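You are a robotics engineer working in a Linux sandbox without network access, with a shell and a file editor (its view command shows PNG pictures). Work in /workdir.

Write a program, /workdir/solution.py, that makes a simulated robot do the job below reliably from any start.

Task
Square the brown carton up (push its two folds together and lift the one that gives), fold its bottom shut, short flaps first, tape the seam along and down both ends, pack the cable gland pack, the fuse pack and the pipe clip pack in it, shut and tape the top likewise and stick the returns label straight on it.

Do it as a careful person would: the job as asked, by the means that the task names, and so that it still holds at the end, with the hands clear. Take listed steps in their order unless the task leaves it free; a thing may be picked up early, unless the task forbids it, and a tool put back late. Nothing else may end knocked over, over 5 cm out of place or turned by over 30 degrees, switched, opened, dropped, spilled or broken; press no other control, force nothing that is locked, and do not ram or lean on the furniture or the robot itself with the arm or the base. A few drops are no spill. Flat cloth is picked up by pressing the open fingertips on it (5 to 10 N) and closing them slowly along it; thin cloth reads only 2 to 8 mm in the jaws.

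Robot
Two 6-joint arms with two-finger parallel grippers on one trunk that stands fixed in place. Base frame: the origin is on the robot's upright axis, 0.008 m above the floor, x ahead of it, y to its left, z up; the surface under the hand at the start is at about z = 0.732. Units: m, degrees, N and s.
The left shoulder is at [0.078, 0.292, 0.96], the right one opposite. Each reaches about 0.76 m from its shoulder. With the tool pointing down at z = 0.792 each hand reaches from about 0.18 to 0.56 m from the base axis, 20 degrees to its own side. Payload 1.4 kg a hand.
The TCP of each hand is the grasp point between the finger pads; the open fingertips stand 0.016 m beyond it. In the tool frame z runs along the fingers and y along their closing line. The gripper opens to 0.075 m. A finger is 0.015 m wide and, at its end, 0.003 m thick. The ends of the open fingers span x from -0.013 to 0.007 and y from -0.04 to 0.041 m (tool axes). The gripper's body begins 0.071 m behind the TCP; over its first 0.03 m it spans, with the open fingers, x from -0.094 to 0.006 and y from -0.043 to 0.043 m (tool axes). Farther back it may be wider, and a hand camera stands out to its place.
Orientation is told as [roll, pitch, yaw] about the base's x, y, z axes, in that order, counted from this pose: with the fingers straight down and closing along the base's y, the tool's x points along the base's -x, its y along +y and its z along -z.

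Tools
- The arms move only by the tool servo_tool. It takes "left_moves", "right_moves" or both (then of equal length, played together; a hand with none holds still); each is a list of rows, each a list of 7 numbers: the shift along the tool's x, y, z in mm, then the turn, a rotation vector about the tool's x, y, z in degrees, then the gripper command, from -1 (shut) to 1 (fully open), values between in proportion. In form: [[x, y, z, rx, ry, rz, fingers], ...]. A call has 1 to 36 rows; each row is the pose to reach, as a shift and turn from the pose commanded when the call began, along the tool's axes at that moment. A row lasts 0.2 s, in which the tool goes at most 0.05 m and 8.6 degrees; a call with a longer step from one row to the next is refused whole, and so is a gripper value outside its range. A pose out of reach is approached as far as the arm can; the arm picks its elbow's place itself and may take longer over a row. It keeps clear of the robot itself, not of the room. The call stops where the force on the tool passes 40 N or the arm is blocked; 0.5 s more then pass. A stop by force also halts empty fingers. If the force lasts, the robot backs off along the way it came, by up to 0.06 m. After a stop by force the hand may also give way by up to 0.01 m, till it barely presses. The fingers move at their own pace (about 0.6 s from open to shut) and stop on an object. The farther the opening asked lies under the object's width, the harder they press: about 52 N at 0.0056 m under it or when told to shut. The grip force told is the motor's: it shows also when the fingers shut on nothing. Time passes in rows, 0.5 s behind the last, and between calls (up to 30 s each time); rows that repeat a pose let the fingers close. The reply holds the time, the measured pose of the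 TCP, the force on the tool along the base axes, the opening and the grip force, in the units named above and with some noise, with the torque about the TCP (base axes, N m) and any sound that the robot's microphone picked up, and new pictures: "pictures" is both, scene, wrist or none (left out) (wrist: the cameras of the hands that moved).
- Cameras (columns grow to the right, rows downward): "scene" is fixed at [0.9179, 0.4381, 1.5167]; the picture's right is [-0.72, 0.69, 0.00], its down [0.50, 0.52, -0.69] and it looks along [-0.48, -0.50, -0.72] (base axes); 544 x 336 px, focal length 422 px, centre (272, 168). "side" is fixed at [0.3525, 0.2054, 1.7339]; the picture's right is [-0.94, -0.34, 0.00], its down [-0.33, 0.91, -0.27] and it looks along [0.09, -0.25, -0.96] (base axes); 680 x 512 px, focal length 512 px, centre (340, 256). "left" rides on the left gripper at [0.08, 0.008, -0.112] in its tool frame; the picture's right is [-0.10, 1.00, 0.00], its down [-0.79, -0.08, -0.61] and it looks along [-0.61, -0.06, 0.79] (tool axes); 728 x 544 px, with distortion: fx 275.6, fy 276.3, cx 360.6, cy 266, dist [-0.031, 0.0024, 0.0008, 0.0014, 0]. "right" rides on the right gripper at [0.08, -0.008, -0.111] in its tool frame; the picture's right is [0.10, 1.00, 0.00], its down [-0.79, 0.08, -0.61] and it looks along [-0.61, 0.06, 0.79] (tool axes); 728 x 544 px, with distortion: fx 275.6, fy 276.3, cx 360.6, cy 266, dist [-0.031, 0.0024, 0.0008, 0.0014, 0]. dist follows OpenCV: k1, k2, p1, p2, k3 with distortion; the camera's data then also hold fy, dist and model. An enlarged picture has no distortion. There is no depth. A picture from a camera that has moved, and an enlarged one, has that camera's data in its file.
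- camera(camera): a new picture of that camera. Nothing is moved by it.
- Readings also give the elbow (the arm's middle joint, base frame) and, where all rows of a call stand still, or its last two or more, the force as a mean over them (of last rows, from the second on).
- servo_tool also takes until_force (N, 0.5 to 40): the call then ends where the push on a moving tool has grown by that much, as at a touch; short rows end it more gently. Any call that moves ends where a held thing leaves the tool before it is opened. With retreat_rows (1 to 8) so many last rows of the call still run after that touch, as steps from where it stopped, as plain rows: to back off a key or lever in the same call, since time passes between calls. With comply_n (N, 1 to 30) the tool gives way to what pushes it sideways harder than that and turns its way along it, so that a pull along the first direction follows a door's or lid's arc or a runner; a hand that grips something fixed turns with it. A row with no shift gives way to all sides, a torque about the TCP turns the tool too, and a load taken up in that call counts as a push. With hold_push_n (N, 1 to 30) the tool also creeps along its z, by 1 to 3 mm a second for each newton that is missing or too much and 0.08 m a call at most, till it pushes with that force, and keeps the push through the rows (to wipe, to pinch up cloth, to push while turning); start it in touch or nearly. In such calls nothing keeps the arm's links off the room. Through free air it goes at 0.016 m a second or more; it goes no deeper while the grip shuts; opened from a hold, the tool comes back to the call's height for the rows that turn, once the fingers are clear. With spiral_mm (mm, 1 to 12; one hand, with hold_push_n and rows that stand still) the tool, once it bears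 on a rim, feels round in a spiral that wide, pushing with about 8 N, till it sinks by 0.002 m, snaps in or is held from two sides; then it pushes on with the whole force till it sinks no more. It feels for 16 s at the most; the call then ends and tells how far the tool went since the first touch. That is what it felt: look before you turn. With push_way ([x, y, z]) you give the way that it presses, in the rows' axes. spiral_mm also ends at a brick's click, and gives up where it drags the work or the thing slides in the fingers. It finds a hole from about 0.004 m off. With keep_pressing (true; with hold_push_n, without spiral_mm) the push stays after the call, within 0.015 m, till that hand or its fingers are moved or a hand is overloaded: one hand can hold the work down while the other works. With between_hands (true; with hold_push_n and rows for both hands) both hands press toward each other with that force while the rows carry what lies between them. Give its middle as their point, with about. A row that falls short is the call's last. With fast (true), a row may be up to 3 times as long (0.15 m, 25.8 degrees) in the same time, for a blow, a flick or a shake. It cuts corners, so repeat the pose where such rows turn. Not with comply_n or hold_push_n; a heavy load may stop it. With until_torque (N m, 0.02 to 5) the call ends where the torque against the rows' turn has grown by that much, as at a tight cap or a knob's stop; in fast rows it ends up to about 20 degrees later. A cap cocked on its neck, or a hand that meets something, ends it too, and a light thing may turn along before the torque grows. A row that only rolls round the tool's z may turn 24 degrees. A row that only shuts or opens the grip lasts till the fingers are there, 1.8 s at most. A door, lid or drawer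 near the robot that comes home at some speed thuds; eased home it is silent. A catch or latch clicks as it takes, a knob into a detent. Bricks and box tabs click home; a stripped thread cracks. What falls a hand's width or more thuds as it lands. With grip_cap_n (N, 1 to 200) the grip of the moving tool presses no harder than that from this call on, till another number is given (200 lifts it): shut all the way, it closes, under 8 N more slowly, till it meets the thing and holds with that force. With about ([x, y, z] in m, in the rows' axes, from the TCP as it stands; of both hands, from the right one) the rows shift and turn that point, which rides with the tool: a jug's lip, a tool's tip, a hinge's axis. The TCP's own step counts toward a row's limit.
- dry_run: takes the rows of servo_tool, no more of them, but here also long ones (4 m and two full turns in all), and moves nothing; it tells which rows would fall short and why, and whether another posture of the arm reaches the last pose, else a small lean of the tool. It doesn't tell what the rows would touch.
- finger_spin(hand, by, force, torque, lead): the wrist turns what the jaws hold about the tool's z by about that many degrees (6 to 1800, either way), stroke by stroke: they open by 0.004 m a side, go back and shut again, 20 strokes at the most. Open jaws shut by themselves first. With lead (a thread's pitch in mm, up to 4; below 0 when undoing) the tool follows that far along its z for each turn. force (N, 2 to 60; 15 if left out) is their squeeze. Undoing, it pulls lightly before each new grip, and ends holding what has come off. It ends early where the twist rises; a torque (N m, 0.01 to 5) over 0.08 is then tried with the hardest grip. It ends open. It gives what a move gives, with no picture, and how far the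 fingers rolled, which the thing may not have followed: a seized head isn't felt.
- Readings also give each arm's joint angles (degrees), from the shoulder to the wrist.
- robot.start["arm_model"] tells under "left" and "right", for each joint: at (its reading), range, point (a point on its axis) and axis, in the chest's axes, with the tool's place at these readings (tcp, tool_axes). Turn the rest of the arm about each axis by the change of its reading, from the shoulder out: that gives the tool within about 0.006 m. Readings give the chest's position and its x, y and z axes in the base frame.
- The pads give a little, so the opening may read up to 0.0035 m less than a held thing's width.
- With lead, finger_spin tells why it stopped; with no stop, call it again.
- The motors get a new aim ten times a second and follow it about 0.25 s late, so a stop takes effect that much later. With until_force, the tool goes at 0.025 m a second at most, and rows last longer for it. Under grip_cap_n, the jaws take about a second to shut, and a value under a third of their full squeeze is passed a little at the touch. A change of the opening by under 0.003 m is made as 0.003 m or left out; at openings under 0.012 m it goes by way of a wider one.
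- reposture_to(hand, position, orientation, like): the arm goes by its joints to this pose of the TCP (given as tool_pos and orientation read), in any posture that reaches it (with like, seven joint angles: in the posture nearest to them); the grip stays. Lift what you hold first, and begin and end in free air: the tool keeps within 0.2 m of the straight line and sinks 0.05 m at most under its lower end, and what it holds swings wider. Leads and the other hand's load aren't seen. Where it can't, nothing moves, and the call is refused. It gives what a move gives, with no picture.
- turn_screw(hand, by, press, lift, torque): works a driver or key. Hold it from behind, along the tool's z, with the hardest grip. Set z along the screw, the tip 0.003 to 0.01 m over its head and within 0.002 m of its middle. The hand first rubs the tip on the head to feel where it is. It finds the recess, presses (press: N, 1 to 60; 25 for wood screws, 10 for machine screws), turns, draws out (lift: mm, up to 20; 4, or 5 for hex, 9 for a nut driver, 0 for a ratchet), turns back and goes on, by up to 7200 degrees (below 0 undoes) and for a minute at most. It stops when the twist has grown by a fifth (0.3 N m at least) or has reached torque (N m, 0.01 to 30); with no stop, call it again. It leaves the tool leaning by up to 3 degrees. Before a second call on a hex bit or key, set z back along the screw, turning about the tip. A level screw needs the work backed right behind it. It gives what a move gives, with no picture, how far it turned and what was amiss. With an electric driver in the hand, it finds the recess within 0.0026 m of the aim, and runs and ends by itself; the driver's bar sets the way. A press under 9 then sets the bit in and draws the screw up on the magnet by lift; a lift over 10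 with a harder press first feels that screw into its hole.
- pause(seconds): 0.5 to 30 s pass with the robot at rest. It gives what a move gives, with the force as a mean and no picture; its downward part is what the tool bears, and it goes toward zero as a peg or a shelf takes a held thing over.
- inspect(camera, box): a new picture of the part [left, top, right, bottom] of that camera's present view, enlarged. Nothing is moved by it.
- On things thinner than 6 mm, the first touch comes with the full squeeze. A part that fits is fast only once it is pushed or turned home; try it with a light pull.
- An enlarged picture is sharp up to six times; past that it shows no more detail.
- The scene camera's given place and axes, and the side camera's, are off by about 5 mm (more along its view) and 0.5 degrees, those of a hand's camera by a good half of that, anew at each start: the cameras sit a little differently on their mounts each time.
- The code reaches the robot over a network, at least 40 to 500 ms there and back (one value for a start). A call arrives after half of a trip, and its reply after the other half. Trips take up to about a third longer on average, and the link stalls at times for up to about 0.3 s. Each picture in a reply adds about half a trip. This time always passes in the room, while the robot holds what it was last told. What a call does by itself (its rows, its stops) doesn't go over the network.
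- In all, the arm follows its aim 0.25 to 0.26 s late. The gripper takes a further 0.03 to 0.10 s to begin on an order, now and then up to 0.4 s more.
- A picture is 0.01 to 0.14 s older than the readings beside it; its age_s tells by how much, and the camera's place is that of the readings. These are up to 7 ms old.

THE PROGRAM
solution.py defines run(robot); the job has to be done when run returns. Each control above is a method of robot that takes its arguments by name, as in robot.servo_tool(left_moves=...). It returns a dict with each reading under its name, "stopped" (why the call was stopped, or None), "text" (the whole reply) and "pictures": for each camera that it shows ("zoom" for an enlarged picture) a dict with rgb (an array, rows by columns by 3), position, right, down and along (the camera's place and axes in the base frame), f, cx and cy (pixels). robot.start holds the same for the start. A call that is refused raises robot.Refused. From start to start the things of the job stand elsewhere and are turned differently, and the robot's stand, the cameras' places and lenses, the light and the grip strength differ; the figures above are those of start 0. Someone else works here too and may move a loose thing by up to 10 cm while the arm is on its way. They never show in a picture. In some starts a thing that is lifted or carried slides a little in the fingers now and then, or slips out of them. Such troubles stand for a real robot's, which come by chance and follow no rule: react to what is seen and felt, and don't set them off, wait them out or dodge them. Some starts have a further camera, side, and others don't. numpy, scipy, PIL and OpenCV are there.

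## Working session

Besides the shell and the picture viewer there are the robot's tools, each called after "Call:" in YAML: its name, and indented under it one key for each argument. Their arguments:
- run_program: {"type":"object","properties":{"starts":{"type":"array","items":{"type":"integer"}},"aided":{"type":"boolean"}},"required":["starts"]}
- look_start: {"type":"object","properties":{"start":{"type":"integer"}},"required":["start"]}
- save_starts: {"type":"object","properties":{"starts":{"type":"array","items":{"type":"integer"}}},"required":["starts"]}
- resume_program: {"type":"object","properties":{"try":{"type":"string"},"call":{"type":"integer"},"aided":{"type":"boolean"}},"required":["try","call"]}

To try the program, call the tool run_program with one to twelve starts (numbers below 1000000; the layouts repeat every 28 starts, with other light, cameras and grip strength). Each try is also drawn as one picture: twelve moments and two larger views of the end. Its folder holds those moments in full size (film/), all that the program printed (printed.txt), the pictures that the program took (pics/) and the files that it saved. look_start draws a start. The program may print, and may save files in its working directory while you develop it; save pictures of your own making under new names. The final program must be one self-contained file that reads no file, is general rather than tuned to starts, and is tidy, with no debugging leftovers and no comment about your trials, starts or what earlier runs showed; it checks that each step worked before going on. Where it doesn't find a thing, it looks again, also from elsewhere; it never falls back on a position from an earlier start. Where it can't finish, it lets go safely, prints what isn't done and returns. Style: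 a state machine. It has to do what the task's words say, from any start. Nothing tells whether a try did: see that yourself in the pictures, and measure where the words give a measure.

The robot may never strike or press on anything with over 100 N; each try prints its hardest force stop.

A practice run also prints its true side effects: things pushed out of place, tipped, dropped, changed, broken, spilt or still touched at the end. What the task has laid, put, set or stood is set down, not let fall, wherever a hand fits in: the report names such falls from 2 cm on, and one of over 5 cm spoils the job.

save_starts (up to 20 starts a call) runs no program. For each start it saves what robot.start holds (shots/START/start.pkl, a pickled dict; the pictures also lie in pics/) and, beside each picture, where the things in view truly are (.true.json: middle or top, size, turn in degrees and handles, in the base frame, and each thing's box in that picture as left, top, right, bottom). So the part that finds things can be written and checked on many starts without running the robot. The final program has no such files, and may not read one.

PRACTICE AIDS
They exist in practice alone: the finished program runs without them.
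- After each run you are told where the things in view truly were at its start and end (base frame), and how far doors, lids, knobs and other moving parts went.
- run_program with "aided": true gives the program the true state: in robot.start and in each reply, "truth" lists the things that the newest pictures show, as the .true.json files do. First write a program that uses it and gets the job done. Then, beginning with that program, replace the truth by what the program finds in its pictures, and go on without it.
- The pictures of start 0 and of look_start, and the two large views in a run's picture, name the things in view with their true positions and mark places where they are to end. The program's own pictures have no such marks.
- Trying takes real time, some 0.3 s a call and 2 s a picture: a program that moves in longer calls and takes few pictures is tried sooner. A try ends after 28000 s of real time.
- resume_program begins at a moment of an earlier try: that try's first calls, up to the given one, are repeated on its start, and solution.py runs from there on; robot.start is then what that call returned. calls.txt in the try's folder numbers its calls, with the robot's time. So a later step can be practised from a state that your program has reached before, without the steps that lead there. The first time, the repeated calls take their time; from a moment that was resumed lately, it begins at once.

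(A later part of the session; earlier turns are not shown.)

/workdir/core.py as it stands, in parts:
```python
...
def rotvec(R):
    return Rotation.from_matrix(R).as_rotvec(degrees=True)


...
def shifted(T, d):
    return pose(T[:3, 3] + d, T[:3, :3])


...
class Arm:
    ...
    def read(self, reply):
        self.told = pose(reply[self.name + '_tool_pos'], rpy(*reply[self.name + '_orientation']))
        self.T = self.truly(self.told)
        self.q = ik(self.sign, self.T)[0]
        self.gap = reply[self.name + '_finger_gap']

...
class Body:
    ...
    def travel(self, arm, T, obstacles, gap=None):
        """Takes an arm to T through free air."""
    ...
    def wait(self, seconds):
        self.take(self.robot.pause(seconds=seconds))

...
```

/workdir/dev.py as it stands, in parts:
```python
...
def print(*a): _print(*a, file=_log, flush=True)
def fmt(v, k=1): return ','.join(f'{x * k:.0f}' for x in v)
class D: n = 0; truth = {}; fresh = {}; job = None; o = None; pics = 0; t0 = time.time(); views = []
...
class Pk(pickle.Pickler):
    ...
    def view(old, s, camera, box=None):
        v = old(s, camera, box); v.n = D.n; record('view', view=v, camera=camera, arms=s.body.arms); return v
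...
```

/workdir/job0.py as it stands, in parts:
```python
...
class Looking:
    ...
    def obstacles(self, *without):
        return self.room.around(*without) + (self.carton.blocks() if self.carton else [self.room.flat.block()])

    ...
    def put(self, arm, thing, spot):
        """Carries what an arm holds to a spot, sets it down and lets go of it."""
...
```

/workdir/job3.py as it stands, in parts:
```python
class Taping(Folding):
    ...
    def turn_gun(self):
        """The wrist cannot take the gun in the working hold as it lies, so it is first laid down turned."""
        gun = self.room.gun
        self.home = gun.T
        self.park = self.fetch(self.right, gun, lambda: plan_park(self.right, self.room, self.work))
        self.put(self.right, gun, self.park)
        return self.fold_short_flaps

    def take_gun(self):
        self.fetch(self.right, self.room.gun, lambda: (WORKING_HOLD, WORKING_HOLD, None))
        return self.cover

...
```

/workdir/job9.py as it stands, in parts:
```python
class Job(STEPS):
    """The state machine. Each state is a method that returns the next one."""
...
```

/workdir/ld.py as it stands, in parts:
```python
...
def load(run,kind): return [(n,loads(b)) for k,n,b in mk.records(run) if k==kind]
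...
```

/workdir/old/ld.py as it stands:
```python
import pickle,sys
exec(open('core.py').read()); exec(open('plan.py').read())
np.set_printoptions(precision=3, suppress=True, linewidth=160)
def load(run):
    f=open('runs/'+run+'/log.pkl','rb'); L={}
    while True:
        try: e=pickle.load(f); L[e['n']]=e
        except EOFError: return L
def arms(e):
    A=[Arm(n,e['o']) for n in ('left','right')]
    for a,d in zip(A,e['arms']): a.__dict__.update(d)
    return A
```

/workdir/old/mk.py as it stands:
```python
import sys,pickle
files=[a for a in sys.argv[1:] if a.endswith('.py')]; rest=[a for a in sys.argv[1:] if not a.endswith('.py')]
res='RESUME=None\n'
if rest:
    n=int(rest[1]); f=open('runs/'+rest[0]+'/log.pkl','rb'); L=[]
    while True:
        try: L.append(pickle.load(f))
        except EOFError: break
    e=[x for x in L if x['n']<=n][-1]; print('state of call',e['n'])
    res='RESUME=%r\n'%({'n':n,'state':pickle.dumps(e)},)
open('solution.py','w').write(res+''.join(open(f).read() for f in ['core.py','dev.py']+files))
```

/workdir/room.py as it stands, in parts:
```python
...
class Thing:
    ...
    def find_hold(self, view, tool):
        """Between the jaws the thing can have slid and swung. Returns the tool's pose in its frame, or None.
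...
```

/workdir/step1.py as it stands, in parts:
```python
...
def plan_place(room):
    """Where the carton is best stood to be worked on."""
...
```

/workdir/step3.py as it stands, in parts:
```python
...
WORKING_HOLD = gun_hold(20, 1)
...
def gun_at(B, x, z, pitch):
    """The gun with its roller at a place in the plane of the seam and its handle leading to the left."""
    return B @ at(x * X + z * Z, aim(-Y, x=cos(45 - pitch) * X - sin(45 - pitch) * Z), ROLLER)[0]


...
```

```bash
cd /workdir && ./lg 089_47 fold_short_flaps take_gun e | cut -c1-3500;  ./lg 089_47 take_gun end - | cut -c1-3000
```

```text
= 448 fold_short_flaps 1s wall 87 bbf=90 fbf=90 rbf=90 @432,-140,792 y-49 t90 | ~ 451 carton True 3 share 0.88 426,-138,791 y-49.3 c93 0,0,2,0 w87 bb90 fb90 rb90 @432,-140,792 y-49 t90 | ~ 457 carton True 4 share 0.87 426,-138,791 y-49.1 c93 0,0,2,0 lb90 | 458 fold_short_flaps l-1,1,-5 r-1,0,-1 | 459 l-1,2,-3 r0,0,-3 | 460 l1,-1,1 r0,-1,-2 lt4 rt4 @432,-138,792 | 461 l1,0,1 r1,-3,-1 lt12 rt10 | 462 l1,0,2 r3,-5,-0 lt19 rt15 | 463 l1,0,1 r0,-3,-1 lt28 rt29 | 464 l2,-2,-0 r-2,-1,-3 lt41 rt44 | 465 l2,0,0 r-2,-2,-3 lt50 rt54 | 466 l1,0,1 r-1,-3,-1 lt60 rt63 | 467 l3,0,1 r-3,0,-0 lt70 rt74 | 468 l4,-1,3 r2,6,2 lt79 rt83 | 469 l5,-1,3 r3,5,5 fb90 lt89 rt90 | 470 l-1,1,-2 r4,2,5 lt105 rt100 | 471 l-2,1,-2 r4,1,3 lt117 rt113 | 472 l-2,3,-3 r2,1,2 lt119 rt114 | 474 l0,0,-2 r-10,-1,-2 bb90 lt95 rt96 @431,-138,792 | 475 l-5,1,-8 r-8,-3,-6 lt72 rt74 | 476 l-3,0,-5 r-5,0,-3 lt71 rt68 | = 476 fold_long_flaps 46s wall 87 bbf=90 lbf=90 ltf=71 rbf=90 rtf=68 @431,-138,792 y-49 t90 | ~ 480 carton True 4 share 0.90 426,-137,791 y-48.1 c92 68,-2,68,1 | 483 fold_long_flaps l-1,2,-5 r-1,0,-3 | 484 l-5,2,-8 r-6,0,-4 lt101 rt95 | 485 l5,9,-4 r-6,0,-5 ft11 lt95 rt96 @430,-138,792 | !STOP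 486 stopped in row 5 (left hand): the held thing left the tool; the commanded pose is now the measured one | 487 l2,7,-3 r-5,-1,-5 w88 ft53 lt90 rt97 | 488 grip l1,6,-6 w87 ft59 lt91 rt99 @431,-138,792 | 489 fold_long_flaps l0,0,-2 r-2,-1,-2 w88 fb90 rt86 | ~ 493 carton True 3 share 0.96 425,-136,791 y-48.7 c92 90,57,90,0 | 494 shut_flap r0,-1,-1 | 495 l-1,-1,-2 r0,-1,-3 bt5 @432,-138,792 | 496 l-2,-3,-2 r4,0,1 bt10 | 497 l-2,-4,-2 r1,-1,-2 bt12 ft60 rt87 y-48 | 498 l-2,-4,-2 r0,0,-3 bt18 | 499 l-4,-6,-3 r3,1,-2 bt28 ft59 rt88 | 500 l-5,-6,-3 r3,1,-2 bt34 ft54 lt90 @431,-138,792 | 501 l-5,-5,-4 r3,1,-0 bt41 ft49 | 502 l-5,-5,-4 r3,0,-0 bt54 ft43 lt89 rt89 | 503 l-4,-4,-4 r3,0,-1 bt69 ft41 lt88 | 504 l-4,-3,-4 r-1,-2,-8 bt90 lt90 rt90 | 505 l-2,-1,-4 r4,-1,1 | 506 fold_long_flaps l0,1,-0 r5,-1,-0 ft34 rb90 @430,-138,792 | 507 l-1,2,-4 | ~ 511 carton True 3 share 0.83 425,-136,791 y-48.1 c92 90,32,90,90 | 512 shut_flap l0,0,-7 | 513 settle l0,-1,-2 | 514 shut_flap l-3,-2,-3 r5,0,-0 ft42 | 515 l-3,-3,-4 r5,0,-0 ft47 | 516 l-3,-2,-4 r5,0,-0 ft53 | 517 l-3,-2,-4 r6,0,-0 ft59 | 518 l-3,-1,-5 r5,0,-0 ft67 | 519 l-2,0,-4 r5,0,-0 ft74 lb90 | 520 l-1,1,-2 r5,0,-0 ft80 | 521 l0,2,-2 r5,0,-1 ft90 | 523 fold_long_flaps l-2,-1,-0 r-2,1,-0 bt53 ft52 lt89 rt89
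= 523 take_gun 150s wall 88 bbf=90 btf=53 fbf=90 ftf=52 lbf=90 ltf=89 rtf=89 @430,-138,792 y-48 t90 | ~ 526 tape gun True 2 share 0.61 ('423,-527', 39) ('400,-552,768', 39.0) | ~ 531 hold ('-3,0,2', '0,0,0', '394,-547,784') ('399,-549,783', 1) | = 531 cover 163s wall 88 bbf=90 btf=53 fbf=90 ftf=52 lbf=90 ltf=89 rtf=89 @430,-138,792 y-48 t90 | ~ 534 carton True 3 share 0.89 425,-136,791 y-47.4 c92 88,69,88,54 | ~ 546 carton True 2 share 0.98 424,-137,791 y-47.3 c92 90,90,90,90 | = 546 start_tape 191s wall 88 bbf=90 btf=90 fbf=90 ftf=90 lbf=90 ltf=90 rtf=90 @430,-138,792 y-48 t90 | !STOP 547 stopped in row 21 (right hand): the held thing left the tool; the commanded pose is now the measured one | !SETBACK 548 the right arm met something on its way ['start_tape:1967', 'travel:435'] | = end 548 202s wall 88 bbf=90 btf=90 fbf=90 ftf=90 lbf=90 ltf=90 rbf=90 rtf=90 @432,-140,792 y-47 t90
```

```bash
cd /workdir && grep -E "^ +54[678] " runs/089_start47/log.txt | cut -c1-100; cat > t.py <<'E'
exec(open('ld.py').read())
n,e=load('089_start47','move')[-1]; print(e['truth']['blue tape gun'], 'blue tape gun' in e['fresh'], e['arms'][1].T, e['arms'][1].gap)
E
python3 t.py; tail -3 runs/089_start47/calls.txt | cut -c1-300; f=$(ls runs/089_start47/film/* | tail -1); cp $f v/m.png; grep -c "hold" runs/0[678]*/log.txt | grep -v :0 | tr '\n' ' '; grep -H "right hand): the held" runs/*/log.txt | cut -c1-90
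```

```text
  548 travel r 502,-339,795 e 0,0,0 F -1,0,-3 g 0 # wall 88 bbf=90 btf=90 fbf=90 ftf=90 lbf=90 ltf=9
{'name': 'blue tape gun', 'centre': [0.399, -0.549, 0.783], 'size': [0.307, 0.125, 0.058], 'yaw': 38.0, 'tilt': 1, 'foot_top_z': [0.752, 0.814], 'handles': [[0.336, -0.62, 0.783]]} False [[-0.47  -0.185  0.863  0.548]
 [ 0.009  0.977  0.214 -0.387]
 [-0.883  0.108 -0.457  0.98 ]
 [ 0.     0.     0.     1.   ]] 0.0
546 917.9 s inspect
547 923.8 s servo_tool
548 925.5 s servo_tool
runs/067_start27/log.txt:1 runs/070_start47/log.txt:2 runs/071_start47/log.txt:1 runs/074_start47/log.txt:3 runs/077_start47/log.txt:2 runs/078_start47/log.txt:1 runs/079_start47/log.txt:1 runs/080_start47/log.txt:1 runs/081_start47/log.txt:1 runs/083_start47/log.txt:1 runs/086_start47/log.txt:8 runs/089_start47/log.txt:1 runs/020_start22/log.txt:STOP 28 stopped in row 3 (right hand): the held thing left the to
runs/069_start47/log.txt:!STOP 202 stopped in row 2 (right hand): the held thing left the 
runs/076_start47/log.txt:!STOP 212 stopped in row 21 (right hand): the held thing left the
runs/089_start47/log.txt:!STOP 547 stopped in row 21 (right hand): the held thing left the
```

View /workdir/v/m.png

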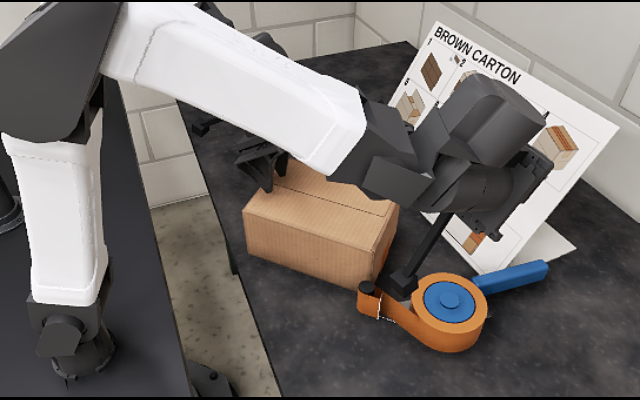

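```bash
cd /workdir && cat > x1.py <<'E'
def arrange(self):
    body, R, gun, room = self.body, self.right, self.room.gun, self.room
    self.work = plan_place(room); self.turn_gun()
    B = shifted(self.work, 0.0545 * Z)
    def m(tag):
        h = gun.find_hold(self.eyes.view('right'), R.T); o = D.o
        print('#', tag, h is not None and fmt((h - WORKING_HOLD)[[0, 2], 3], 1000), h is not None and '%.0f' % rotvec(WORKING_HOLD[:3, :3].T @ h[:3, :3])[1], 'g%.1f' % (R.gap * 1000), 'F%.0f' % o['right_grasp_force'])
    for k in range(4):
        self.take_gun(); A = R.goal; m('lift')
        T = gun_at(B, 0.16, 0, -35) @ gun.held
        for j in range(2):
            body.travel(R, T, self.obstacles()); m('up')
            body.wait(15); m('w')
            body.travel(R, A, self.obstacles()); m('down')
        self.put(R, gun, self.park)
Job.arrange = arrange
E
python3 mk.py x1.py
```

```text
(no output)
```

Call:
run_program:
  starts: [47,34,36,49,53]
  aided: true

```text
start 47: the program ran to its end; ended at 182 s after 98 calls; force stops 0; side effects: pk gun is still touched; picture: runs/090_start47/film.png
truly, at the start (base frame, m): brown carton middle [0.483, -0.108, 0.741], turned -93.0 degrees; cable gland pack middle [0.333, 0.147, 0.759], turned -81.0 degrees; brown carton inside top [0.438, -0.106, 0.818], turned -93.0 degrees; fuse pack middle [0.45, 0.123, 0.749], turned -141.0 degrees; pipe clip pack middle [0.387, 0.307, 0.758], turned -129.0 degrees; returns label middle [0.557, 0.201, 0.814], turned -91.0 degrees; brown carton left bottom flap middle [0.399, -0.069, 0.747], turned to 0.0 degrees (shut 90.0, open 0.0); brown carton front bottom flap middle [0.394, -0.104, 0.741], turned to 0.0 degrees (shut 90.0, open 0.0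); brown carton back bottom flap middle [0.387, -0.254, 0.75], turned to 0.0 degrees (shut 90.0, open 0.0); brown carton left wall middle [0.484, -0.073, 0.747], turned to 2.0 degrees (shut 90.0, open 0.0); brown carton right bottom flap middle [0.389, -0.289, 0.744], turned to -0.0 degrees (shut 90.0, open 0.0); brown carton back wall middle [0.476, -0.258, 0.75], turned to 178.0 degrees (shut 90.0, open 0.0); brown carton right wall middle [0.474, -0.293, 0.744], turned to 2.0 degrees (shut 90.0, open 0.0); brown carton left top flap middle [0.569, -0.077, 0.747], turned to 0.0 degrees (shut 90.0, open 0.0); brown carton front top flap middle [0.571, -0.112, 0.741], turned to 0.0 degrees (shut 90.0, open 0.0); brown carton back top flap middle [0.565, -0.262, 0.75], turned to 0.0 degrees (shut 90.0, open 0.0)
truly, at the end (base frame, m): brown carton middle [0.483, -0.108, 0.741], turned -93.0 degrees; cable gland pack middle [0.333, 0.147, 0.759], turned -81.0 degrees; brown carton inside top [0.438, -0.106, 0.818], turned -93.0 degrees; fuse pack middle [0.45, 0.123, 0.749], turned -141.0 degrees; pipe clip pack middle [0.387, 0.307, 0.758], turned -129.0 degrees; returns label middle [0.557, 0.201, 0.814], turned -91.0 degrees; blue tape gun middle [0.4, -0.545, 0.781], turned 39.0 degrees; brown carton right wall middle [0.474, -0.293, 0.744], turned to 2.0 degrees (shut 90.0, open 0.0); brown carton back bottom flap middle [0.387, -0.254, 0.75], turned to 0.0 degrees (shut 90.0, open 0.0); brown carton back wall middle [0.476, -0.258, 0.75], turned to 178.0 degrees (shut 90.0, open 0.0); brown carton right top flap middle [0.559, -0.297, 0.744], turned to -0.0 degrees (shut 90.0, open 0.0); brown carton back top flap middle [0.565, -0.262, 0.75], turned to 0.0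 degrees (shut 90.0, open 0.0); label feeder middle [0.583, 0.2, 0.777], turned -91.0 degrees
truly, parts that move: brown carton left bottom flap turns from 90 (shut) to 0 (open) degrees: 0 at the start, 0 to 0 on the way, 0 at the end; brown carton front bottom flap turns from 90 (shut) to 0 (open) degrees: 0 at the start, 0 to 0 on the way, 0 at the end; brown carton back bottom flap turns from 90 (shut) to 0 (open) degrees: 0 at the start, 0 to 0 on the way, 0 at the end; brown carton left wall turns from 90 (shut) to 0 (open) degrees: 2 at the start, 2 to 2 on the way, 2 at the end; brown carton right bottom flap turns from 90 (shut) to 0 (open) degrees: -0 at the start, -0 to -0 on the way, -0 at the end; brown carton back wall turns from 90 (shut) to 0 (open) degrees: 178 at the start, 178 to 178 on the way, 178 at the end; brown carton right wall turns from 90 (shut) to 0 (open) degrees: 2 at the start, 2 to 2 on the way, 2 at the end; brown carton left top flap turns from 90 (shut) to 0 (open) degrees: 0 at the start, 0 to 0 on the way, 0 at the end

start 34: the program ran to its end; ended at 190 s after 107 calls; force stops 0; side effects: pk gun is still touched; picture: runs/090_start34/film.png
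truly, at the start (base frame, m): brown carton middle [0.503, -0.051, 0.735], turned -94.0 degrees; cable gland pack middle [0.375, 0.173, 0.753], turned -36.0 degrees; brown carton inside top [0.458, -0.047, 0.812], turned -94.0 degrees; fuse pack middle [0.494, 0.211, 0.743], turned -42.0 degrees; pipe clip pack middle [0.522, 0.359, 0.752], turned -63.0 degrees; returns label middle [0.668, 0.221, 0.808], turned -63.0 degrees; brown carton front bottom flap middle [0.414, -0.044, 0.735], turned to 0.0 degrees (shut 90.0, open 0.0); brown carton left bottom flap middle [0.421, -0.009, 0.741], turned to 0.0 degrees (shut 90.0, open 0.0); brown carton back bottom flap middle [0.403, -0.193, 0.744], turned to 0.0 degrees (shut 90.0, open 0.0); brown carton left wall middle [0.506, -0.016, 0.741], turned to 2.0 degrees (shut 90.0, open 0.0); brown carton back wall middle [0.491, -0.2, 0.744], turned to 178.0 degrees (shut 90.0, open 0.0); brown carton left top flap middle [0.59, -0.022, 0.741], turned to 0.0 degrees (shut 90.0, open 0.0); brown carton front top flap middle [0.591, -0.058, 0.735], turned to 0.0 degrees (shut 90.0, open 0.0); brown carton back top flap middle [0.58, -0.207, 0.744], turned to 0.0 degrees (shut 90.0, open 0.0); label feeder middle [0.691, 0.232, 0.771], turned -63.0 degrees
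truly, at the end (base frame, m): brown carton middle [0.503, -0.051, 0.735], turned -94.0 degrees; cable gland pack middle [0.375, 0.173, 0.753], turned -36.0 degrees; brown carton inside top [0.458, -0.047, 0.812], turned -94.0 degrees; fuse pack middle [0.494, 0.211, 0.743], turned -42.0 degrees; pipe clip pack middle [0.522, 0.359, 0.752], turned -63.0 degrees; returns label middle [0.668, 0.221, 0.808], turned -63.0 degrees; blue tape gun middle [0.518, -0.486, 0.77], turned 49.0 degrees; brown carton back wall middle [0.491, -0.2, 0.744], turned to 178.0 degrees (shut 90.0, open 0.0); brown carton back top flap middle [0.58, -0.207, 0.744], turned to 0.0 degrees (shut 90.0, open 0.0); brown carton back bottom flap middle [0.403, -0.193, 0.744], turned to 0.0 degrees (shut 90.0, open 0.0)
truly, parts that move: brown carton front bottom flap turns from 90 (shut) to 0 (open) degrees: 0 at the start, 0 to 0 on the way, 0 at the end; brown carton left bottom flap turns from 90 (shut) to 0 (open) degrees: 0 at the start, 0 to 0 on the way, 0 at the end; brown carton back bottom flap turns from 90 (shut) to 0 (open) degrees: 0 at the start, 0 to 0 on the way, 0 at the end; brown carton left wall turns from 90 (shut) to 0 (open) degrees: 2 at the start, 2 to 2 on the way, 2 at the end; brown carton back wall turns from 90 (shut) to 0 (open) degrees: 178 at the start, 178 to 178 on the way, 178 at the end; brown carton left top flap turns from 90 (shut) to 0 (open) degrees: 0 at the start, 0 to 0 on the way, 0 at the end; brown carton front top flap turns from 90 (shut) to 0 (open) degrees: 0 at the start, 0 to 0 on the way, 0 at the end; brown carton back top flap turns from 90 (shut) to 0 (open) degrees: 0 at the start, 0 to 0 on the way, 0 at the end

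start 36: the program ran to its end; ended at 161 s after 86 calls; force stops 0; side effects: pk gun is still touched; picture: runs/090_start36/film.png
truly, at the start (base frame, m): brown carton middle [0.355, 0.005, 0.738], turned -73.0 degrees; cable gland pack middle [0.27, 0.205, 0.756], turned -87.0 degrees; brown carton inside top [0.313, -0.009, 0.815], turned -73.0 degrees; fuse pack middle [0.366, 0.348, 0.746], turned 54.0 degrees; pipe clip pack middle [0.441, 0.25, 0.755], turned -70.0 degrees; returns label middle [0.556, 0.269, 0.812], turned -81.0 degrees; brown carton left bottom flap middle [0.264, 0.013, 0.745], turned to 0.0 degrees (shut 90.0, open 0.0); brown carton front bottom flap middle [0.27, -0.022, 0.738], turned to 0.0 degrees (shut 90.0, open 0.0); brown carton left wall middle [0.345, 0.038, 0.745], turned to 2.0 degrees (shut 90.0, open 0.0); brown carton back bottom flap middle [0.315, -0.165, 0.747], turned to 0.0 degrees (shut 90.0, open 0.0); brown carton back wall middle [0.4, -0.138, 0.747], turned to 178.0 degrees (shut 90.0, open 0.0); brown carton left top flap middle [0.426, 0.064, 0.745], turned to 0.0 degrees (shut 90.0, open 0.0); brown carton front top flap middle [0.44, 0.031, 0.738], turned to 0.0 degrees (shut 90.0, open 0.0); brown carton right wall middle [0.41, -0.172, 0.741], turned to 2.0 degrees (shut 90.0, open 0.0); brown carton back top flap middle [0.485, -0.112, 0.747], turned to 0.0 degrees (shut 90.0, open 0.0); label feeder middle [0.582, 0.273, 0.774], turned -81.0 degrees
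truly, at the end (base frame, m): brown carton middle [0.355, 0.005, 0.738], turned -73.0 degrees; cable gland pack middle [0.27, 0.205, 0.756], turned -87.0 degrees; brown carton inside top [0.313, -0.009, 0.815], turned -73.0 degrees; fuse pack middle [0.366, 0.348, 0.746], turned 54.0 degrees; pipe clip pack middle [0.441, 0.25, 0.755], turned -70.0 degrees; returns label middle [0.556, 0.269, 0.812], turned -81.0 degrees; blue tape gun middle [0.485, -0.509, 0.78], turned 49.0 degrees; label feeder middle [0.582, 0.273, 0.774], turned -81.0 degrees; brown carton back bottom flap middle [0.315, -0.165, 0.747], turned to 0.0 degrees (shut 90.0, open 0.0); brown carton back wall middle [0.4, -0.138, 0.747], turned to 178.0 degrees (shut 90.0, open 0.0); brown carton back top flap middle [0.485, -0.112, 0.747], turned to 0.0 degrees (shut 90.0, open 0.0)
truly, parts that move: brown carton left bottom flap turns from 90 (shut) to 0 (open) degrees: 0 at the start, 0 to 0 on the way, 0 at the end; brown carton front bottom flap turns from 90 (shut) to 0 (open) degrees: 0 at the start, 0 to 0 on the way, 0 at the end; brown carton left wall turns from 90 (shut) to 0 (open) degrees: 2 at the start, 2 to 2 on the way, 2 at the end; brown carton back bottom flap turns from 90 (shut) to 0 (open) degrees: 0 at the start, 0 to 0 on the way, 0 at the end; brown carton back wall turns from 90 (shut) to 0 (open) degrees: 178 at the start, 178 to 178 on the way, 178 at the end; brown carton left top flap turns from 90 (shut) to 0 (open) degrees: 0 at the start, 0 to 0 on the way, 0 at the end; brown carton front top flap turns from 90 (shut) to 0 (open) degrees: 0 at the start, 0 to 0 on the way, 0 at the end; brown carton right wall turns from 90 (shut) to 0 (open) degrees: 2 at the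 start, 2 to 2 on the way, 2 at the end

start 49: the program ran to its end; ended at 239 s after 171 calls; force stops 0; side effects: none; picture: runs/090_start49/film.png
truly, at the start (base frame, m): brown carton middle [0.396, -0.005, 0.739], turned -69.0 degrees; cable gland pack middle [0.306, 0.358, 0.757], turned -68.0 degrees; brown carton inside top [0.354, -0.021, 0.815], turned -69.0 degrees; fuse pack middle [0.484, 0.485, 0.747], turned -54.0 degrees; pipe clip pack middle [0.546, 0.209, 0.756], turned 132.0 degrees; returns label middle [0.544, 0.347, 0.812], turned -82.0 degrees; brown carton left bottom flap middle [0.304, -0.003, 0.745], turned to 0.0 degrees (shut 90.0, open 0.0); brown carton front bottom flap middle [0.313, -0.037, 0.739], turned to 0.0 degrees (shut 90.0, open 0.0); brown carton left wall middle [0.383, 0.028, 0.745], turned to 2.0 degrees (shut 90.0, open 0.0); brown carton back bottom flap middle [0.368, -0.177, 0.748], turned to 0.0 degrees (shut 90.0, open 0.0); brown carton left top flap middle [0.462, 0.058, 0.745], turned to 0.0 degrees (shut 90.0, open 0.0); brown carton back wall middle [0.45, -0.145, 0.748], turned to 178.0 degrees (shut 90.0, open 0.0); brown carton front top flap middle [0.479, 0.027, 0.739], turned to 0.0 degrees (shut 90.0, open 0.0); brown carton right wall middle [0.463, -0.178, 0.741], turned to 2.0 degrees (shut 90.0, open 0.0); label feeder middle [0.569, 0.351, 0.774], turned -82.0 degrees; brown carton back top flap middle [0.533, -0.113, 0.748], turned to 0.0 degrees (shut 90.0, open 0.0)
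truly, at the end (base frame, m): brown carton middle [0.396, -0.005, 0.739], turned -69.0 degrees; cable gland pack middle [0.306, 0.358, 0.757], turned -68.0 degrees; brown carton inside top [0.354, -0.021, 0.815], turned -69.0 degrees; fuse pack middle [0.484, 0.485, 0.747], turned -54.0 degrees; pipe clip pack middle [0.546, 0.209, 0.756], turned 132.0 degrees; returns label middle [0.544, 0.347, 0.812], turned -82.0 degrees; blue tape gun middle [0.588, -0.421, 0.766], turned -15.0 degrees; brown carton right wall middle [0.463, -0.178, 0.741], turned to 2.0 degrees (shut 90.0, open 0.0); brown carton right top flap middle [0.542, -0.147, 0.741], turned to -0.0 degrees (shut 90.0, open 0.0); brown carton back wall middle [0.45, -0.145, 0.748], turned to 178.0 degrees (shut 90.0, open 0.0); brown carton back bottom flap middle [0.368, -0.177, 0.748], turned to 0.0 degrees (shut 90.0, open 0.0); brown carton back top flap middle [0.533, -0.113, 0.748], turned to 0.0 degrees (shut 90.0, open 0.0); label feeder middle [0.569, 0.351, 0.774], turned -82.0 degrees; brown carton front bottom flap middle [0.313, -0.037, 0.739], turned to 0.0 degrees (shut 90.0, open 0.0)
truly, parts that move: brown carton left bottom flap turns from 90 (shut) to 0 (open) degrees: 0 at the start, 0 to 0 on the way, 0 at the end; brown carton front bottom flap turns from 90 (shut) to 0 (open) degrees: 0 at the start, 0 to 0 on the way, 0 at the end; brown carton left wall turns from 90 (shut) to 0 (open) degrees: 2 at the start, 2 to 2 on the way, 2 at the end; brown carton back bottom flap turns from 90 (shut) to 0 (open) degrees: 0 at the start, 0 to 0 on the way, 0 at the end; brown carton left top flap turns from 90 (shut) to 0 (open) degrees: 0 at the start, 0 to 0 on the way, 0 at the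 end; brown carton back wall turns from 90 (shut) to 0 (open) degrees: 178 at the start, 178 to 178 on the way, 178 at the end; brown carton front top flap turns from 90 (shut) to 0 (open) degrees: 0 at the start, 0 to 0 on the way, 0 at the end; brown carton right wall turns from 90 (shut) to 0 (open) degrees: 2 at the start, 2 to 2 on the way, 2 at the end

start 53: the program ran to its end; ended at 215 s after 144 calls; force stops 0; side effects: pk gun is still touched; picture: runs/090_start53/film.png
truly, at the start (base frame, m): brown carton middle [0.392, -0.165, 0.745], turned -102.0 degrees; cable gland pack middle [0.598, 0.221, 0.763], turned 178.0 degrees; brown carton inside top [0.348, -0.155, 0.821], turned -102.0 degrees; fuse pack middle [0.456, -0.01, 0.753], turned -13.0 degrees; pipe clip pack middle [0.581, 0.022, 0.762], turned 168.0 degrees; returns label middle [0.698, -0.005, 0.818], turned -101.0 degrees; brown carton left wall middle [0.399, -0.13, 0.751], turned to 2.0 degrees (shut 90.0, open 0.0); brown carton front bottom flap middle [0.305, -0.146, 0.745], turned to 0.0 degrees (shut 90.0, open 0.0); brown carton left bottom flap middle [0.316, -0.112, 0.751], turned to 0.0 degrees (shut 90.0, open 0.0); brown carton back wall middle [0.36, -0.311, 0.754], turned to 178.0 degrees (shut 90.0, open 0.0); brown carton back bottom flap middle [0.273, -0.293, 0.754], turned to 0.0 degrees (shut 90.0, open 0.0); brown carton left top flap middle [0.482, -0.148, 0.751], turned to 0.0 degrees (shut 90.0, open 0.0); brown carton front top flap middle [0.479, -0.183, 0.745], turned to 0.0 degrees (shut 90.0, open 0.0); brown carton back top flap middle [0.447, -0.33, 0.754], turned to 0.0 degrees (shut 90.0, open 0.0)
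truly, at the end (base frame, m): brown carton middle [0.392, -0.164, 0.745], turned -102.0 degrees; cable gland pack middle [0.598, 0.221, 0.763], turned 178.0 degrees; brown carton inside top [0.348, -0.155, 0.821], turned -102.0 degrees; fuse pack middle [0.456, -0.01, 0.753], turned -13.0 degrees; pipe clip pack middle [0.581, 0.022, 0.762], turned 168.0 degrees; returns label middle [0.698, -0.005, 0.818], turned -101.0 degrees; blue tape gun middle [0.346, -0.503, 0.789], turned 37.0 degrees; brown carton right wall middle [0.353, -0.346, 0.747], turned to 2.0 degrees (shut 90.0, open 0.0); brown carton right bottom flap middle [0.27, -0.328, 0.747], turned to 0.0 degrees (shut 90.0, open 0.0); brown carton back wall middle [0.36, -0.311, 0.754], turned to 178.0 degrees (shut 90.0, open 0.0); brown carton back top flap middle [0.447, -0.33, 0.754], turned to 0.0 degrees (shut 90.0, open 0.0); brown carton back bottom flap middle [0.273, -0.293, 0.754], turned to 0.0 degrees (shut 90.0, open 0.0); brown carton front top flap middle [0.478, -0.183, 0.745], turned to -0.0 degrees (shut 90.0, open 0.0); brown carton front bottom flap middle [0.305, -0.146, 0.745], turned to -0.0 degrees (shut 90.0, open 0.0); brown carton left wall middle [0.399, -0.13, 0.751], turned to 2.0 degrees (shut 90.0, open 0.0); brown carton left top flap middle [0.482, -0.148, 0.751], turned to 0.0 degrees (shut 90.0, open 0.0)
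truly, parts that move: brown carton left wall turns from 90 (shut) to 0 (open) degrees: 2 at the start, 2 to 2 on the way, 2 at the end; brown carton front bottom flap turns from 90 (shut) to 0 (open) degrees: 0 at the start, 0 to 0 on the way, -0 at the end; brown carton left bottom flap turns from 90 (shut) to 0 (open) degrees: 0 at the start, 0 to 0 on the way, 0 at the end; brown carton back wall turns from 90 (shut) to 0 (open) degrees: 178 at the start, 178 to 178 on the way, 178 at the end; brown carton back bottom flap turns from 90 (shut) to 0 (open) degrees: 0 at the start, 0 to 0 on the way, 0 at the end; brown carton left top flap turns from 90 (shut) to 0 (open) degrees: 0 at the start, 0 to 0 on the way, 0 at the end; brown carton front top flap turns from 90 (shut) to 0 (open) degrees: 0 at the start, 0 to 0 on the way, -0 at the end; brown carton back top flap turns from 90 (shut) to 0 (open) degrees: 0 at the start, 0 to 0 on the way, 0 at the end
```

```bash
cd /workdir && for f in runs/090*/log.txt; do echo $f; grep "^[#!]" $f | cut -c2-90 | tr '\n' '|'; echo; done
```

```text
runs/090_start34/log.txt
CRASH Traceback (most recent call last):|
runs/090_start36/log.txt
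CRASH Traceback (most recent call last):|
runs/090_start47/log.txt
CRASH Traceback (most recent call last):|
runs/090_start49/log.txt
SETBACK 171 the tape gun cannot be taken ['arrange:2239', 'turn_gun:1902', 'fetch:1661']|
runs/090_start53/log.txt
CRASH Traceback (most recent call last):|
```

```bash
cd /workdir && ls && wc -l core.py plan.py see.py room.py step*.py job*.py dev.py x1.py && cat x1.py
```

```text
cal.pkl
cal2.py
cal3.py
chk.py
core.py
dev.py
dry.py
drystub.py
g.py
holds.pkl
job0.py
job1.py
job2.py
job3.py
job4.py
job5.py
job9.py
last.sh
lay.pkl
lay.py
ld.py
lg
log.pkl
log.txt
map1.py
map2.py
maps.py
mk.py
mont.py
old
p1.py
pics
plan.py
room.py
runs
see.py
shots
show.sh
solution.py
start0
step1.py
step2.py
step3.py
step4.py
step5.py
sub.py
t.py
top.py
v
viz.py
works.pkl
x1.py
   460 core.py
   148 plan.py
   256 see.py
   223 room.py
   173 step1.py
    88 step2.py
    70 step3.py
    55 step4.py
    27 step5.py
   227 job0.py
    81 job1.py
    84 job2.py
   114 job3.py
    68 job4.py
    39 job5.py
    16 job9.py
   104 dev.py
    16 x1.py
  2249 total
def arrange(self):
    body, R, gun, room = self.body, self.right, self.room.gun, self.room
    self.work = plan_place(room); self.turn_gun()
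    B = shifted(self.work, 0.0545 * Z)
    def m(tag):
        h = gun.find_hold(self.eyes.view('right'), R.T); o = D.o
        print('#', tag, h is not None and fmt((h - WORKING_HOLD)[[0, 2], 3], 1000), h is not None and '%.0f' % rotvec(WORKING_HOLD[:3, :3].T @ h[:3, :3])[1], 'g%.1f' % (R.gap * 1000), 'F%.0f' % o['right_grasp_force'])
    for k in range(4):
        self.take_gun(); A = R.goal; m('lift')
        T = gun_at(B, 0.16, 0, -35) @ gun.held
        for j in range(2):
            body.travel(R, T, self.obstacles()); m('up')
            body.wait(15); m('w')
            body.travel(R, A, self.obstacles()); m('down')
        self.put(R, gun, self.park)
Job.arrange = arrange
```

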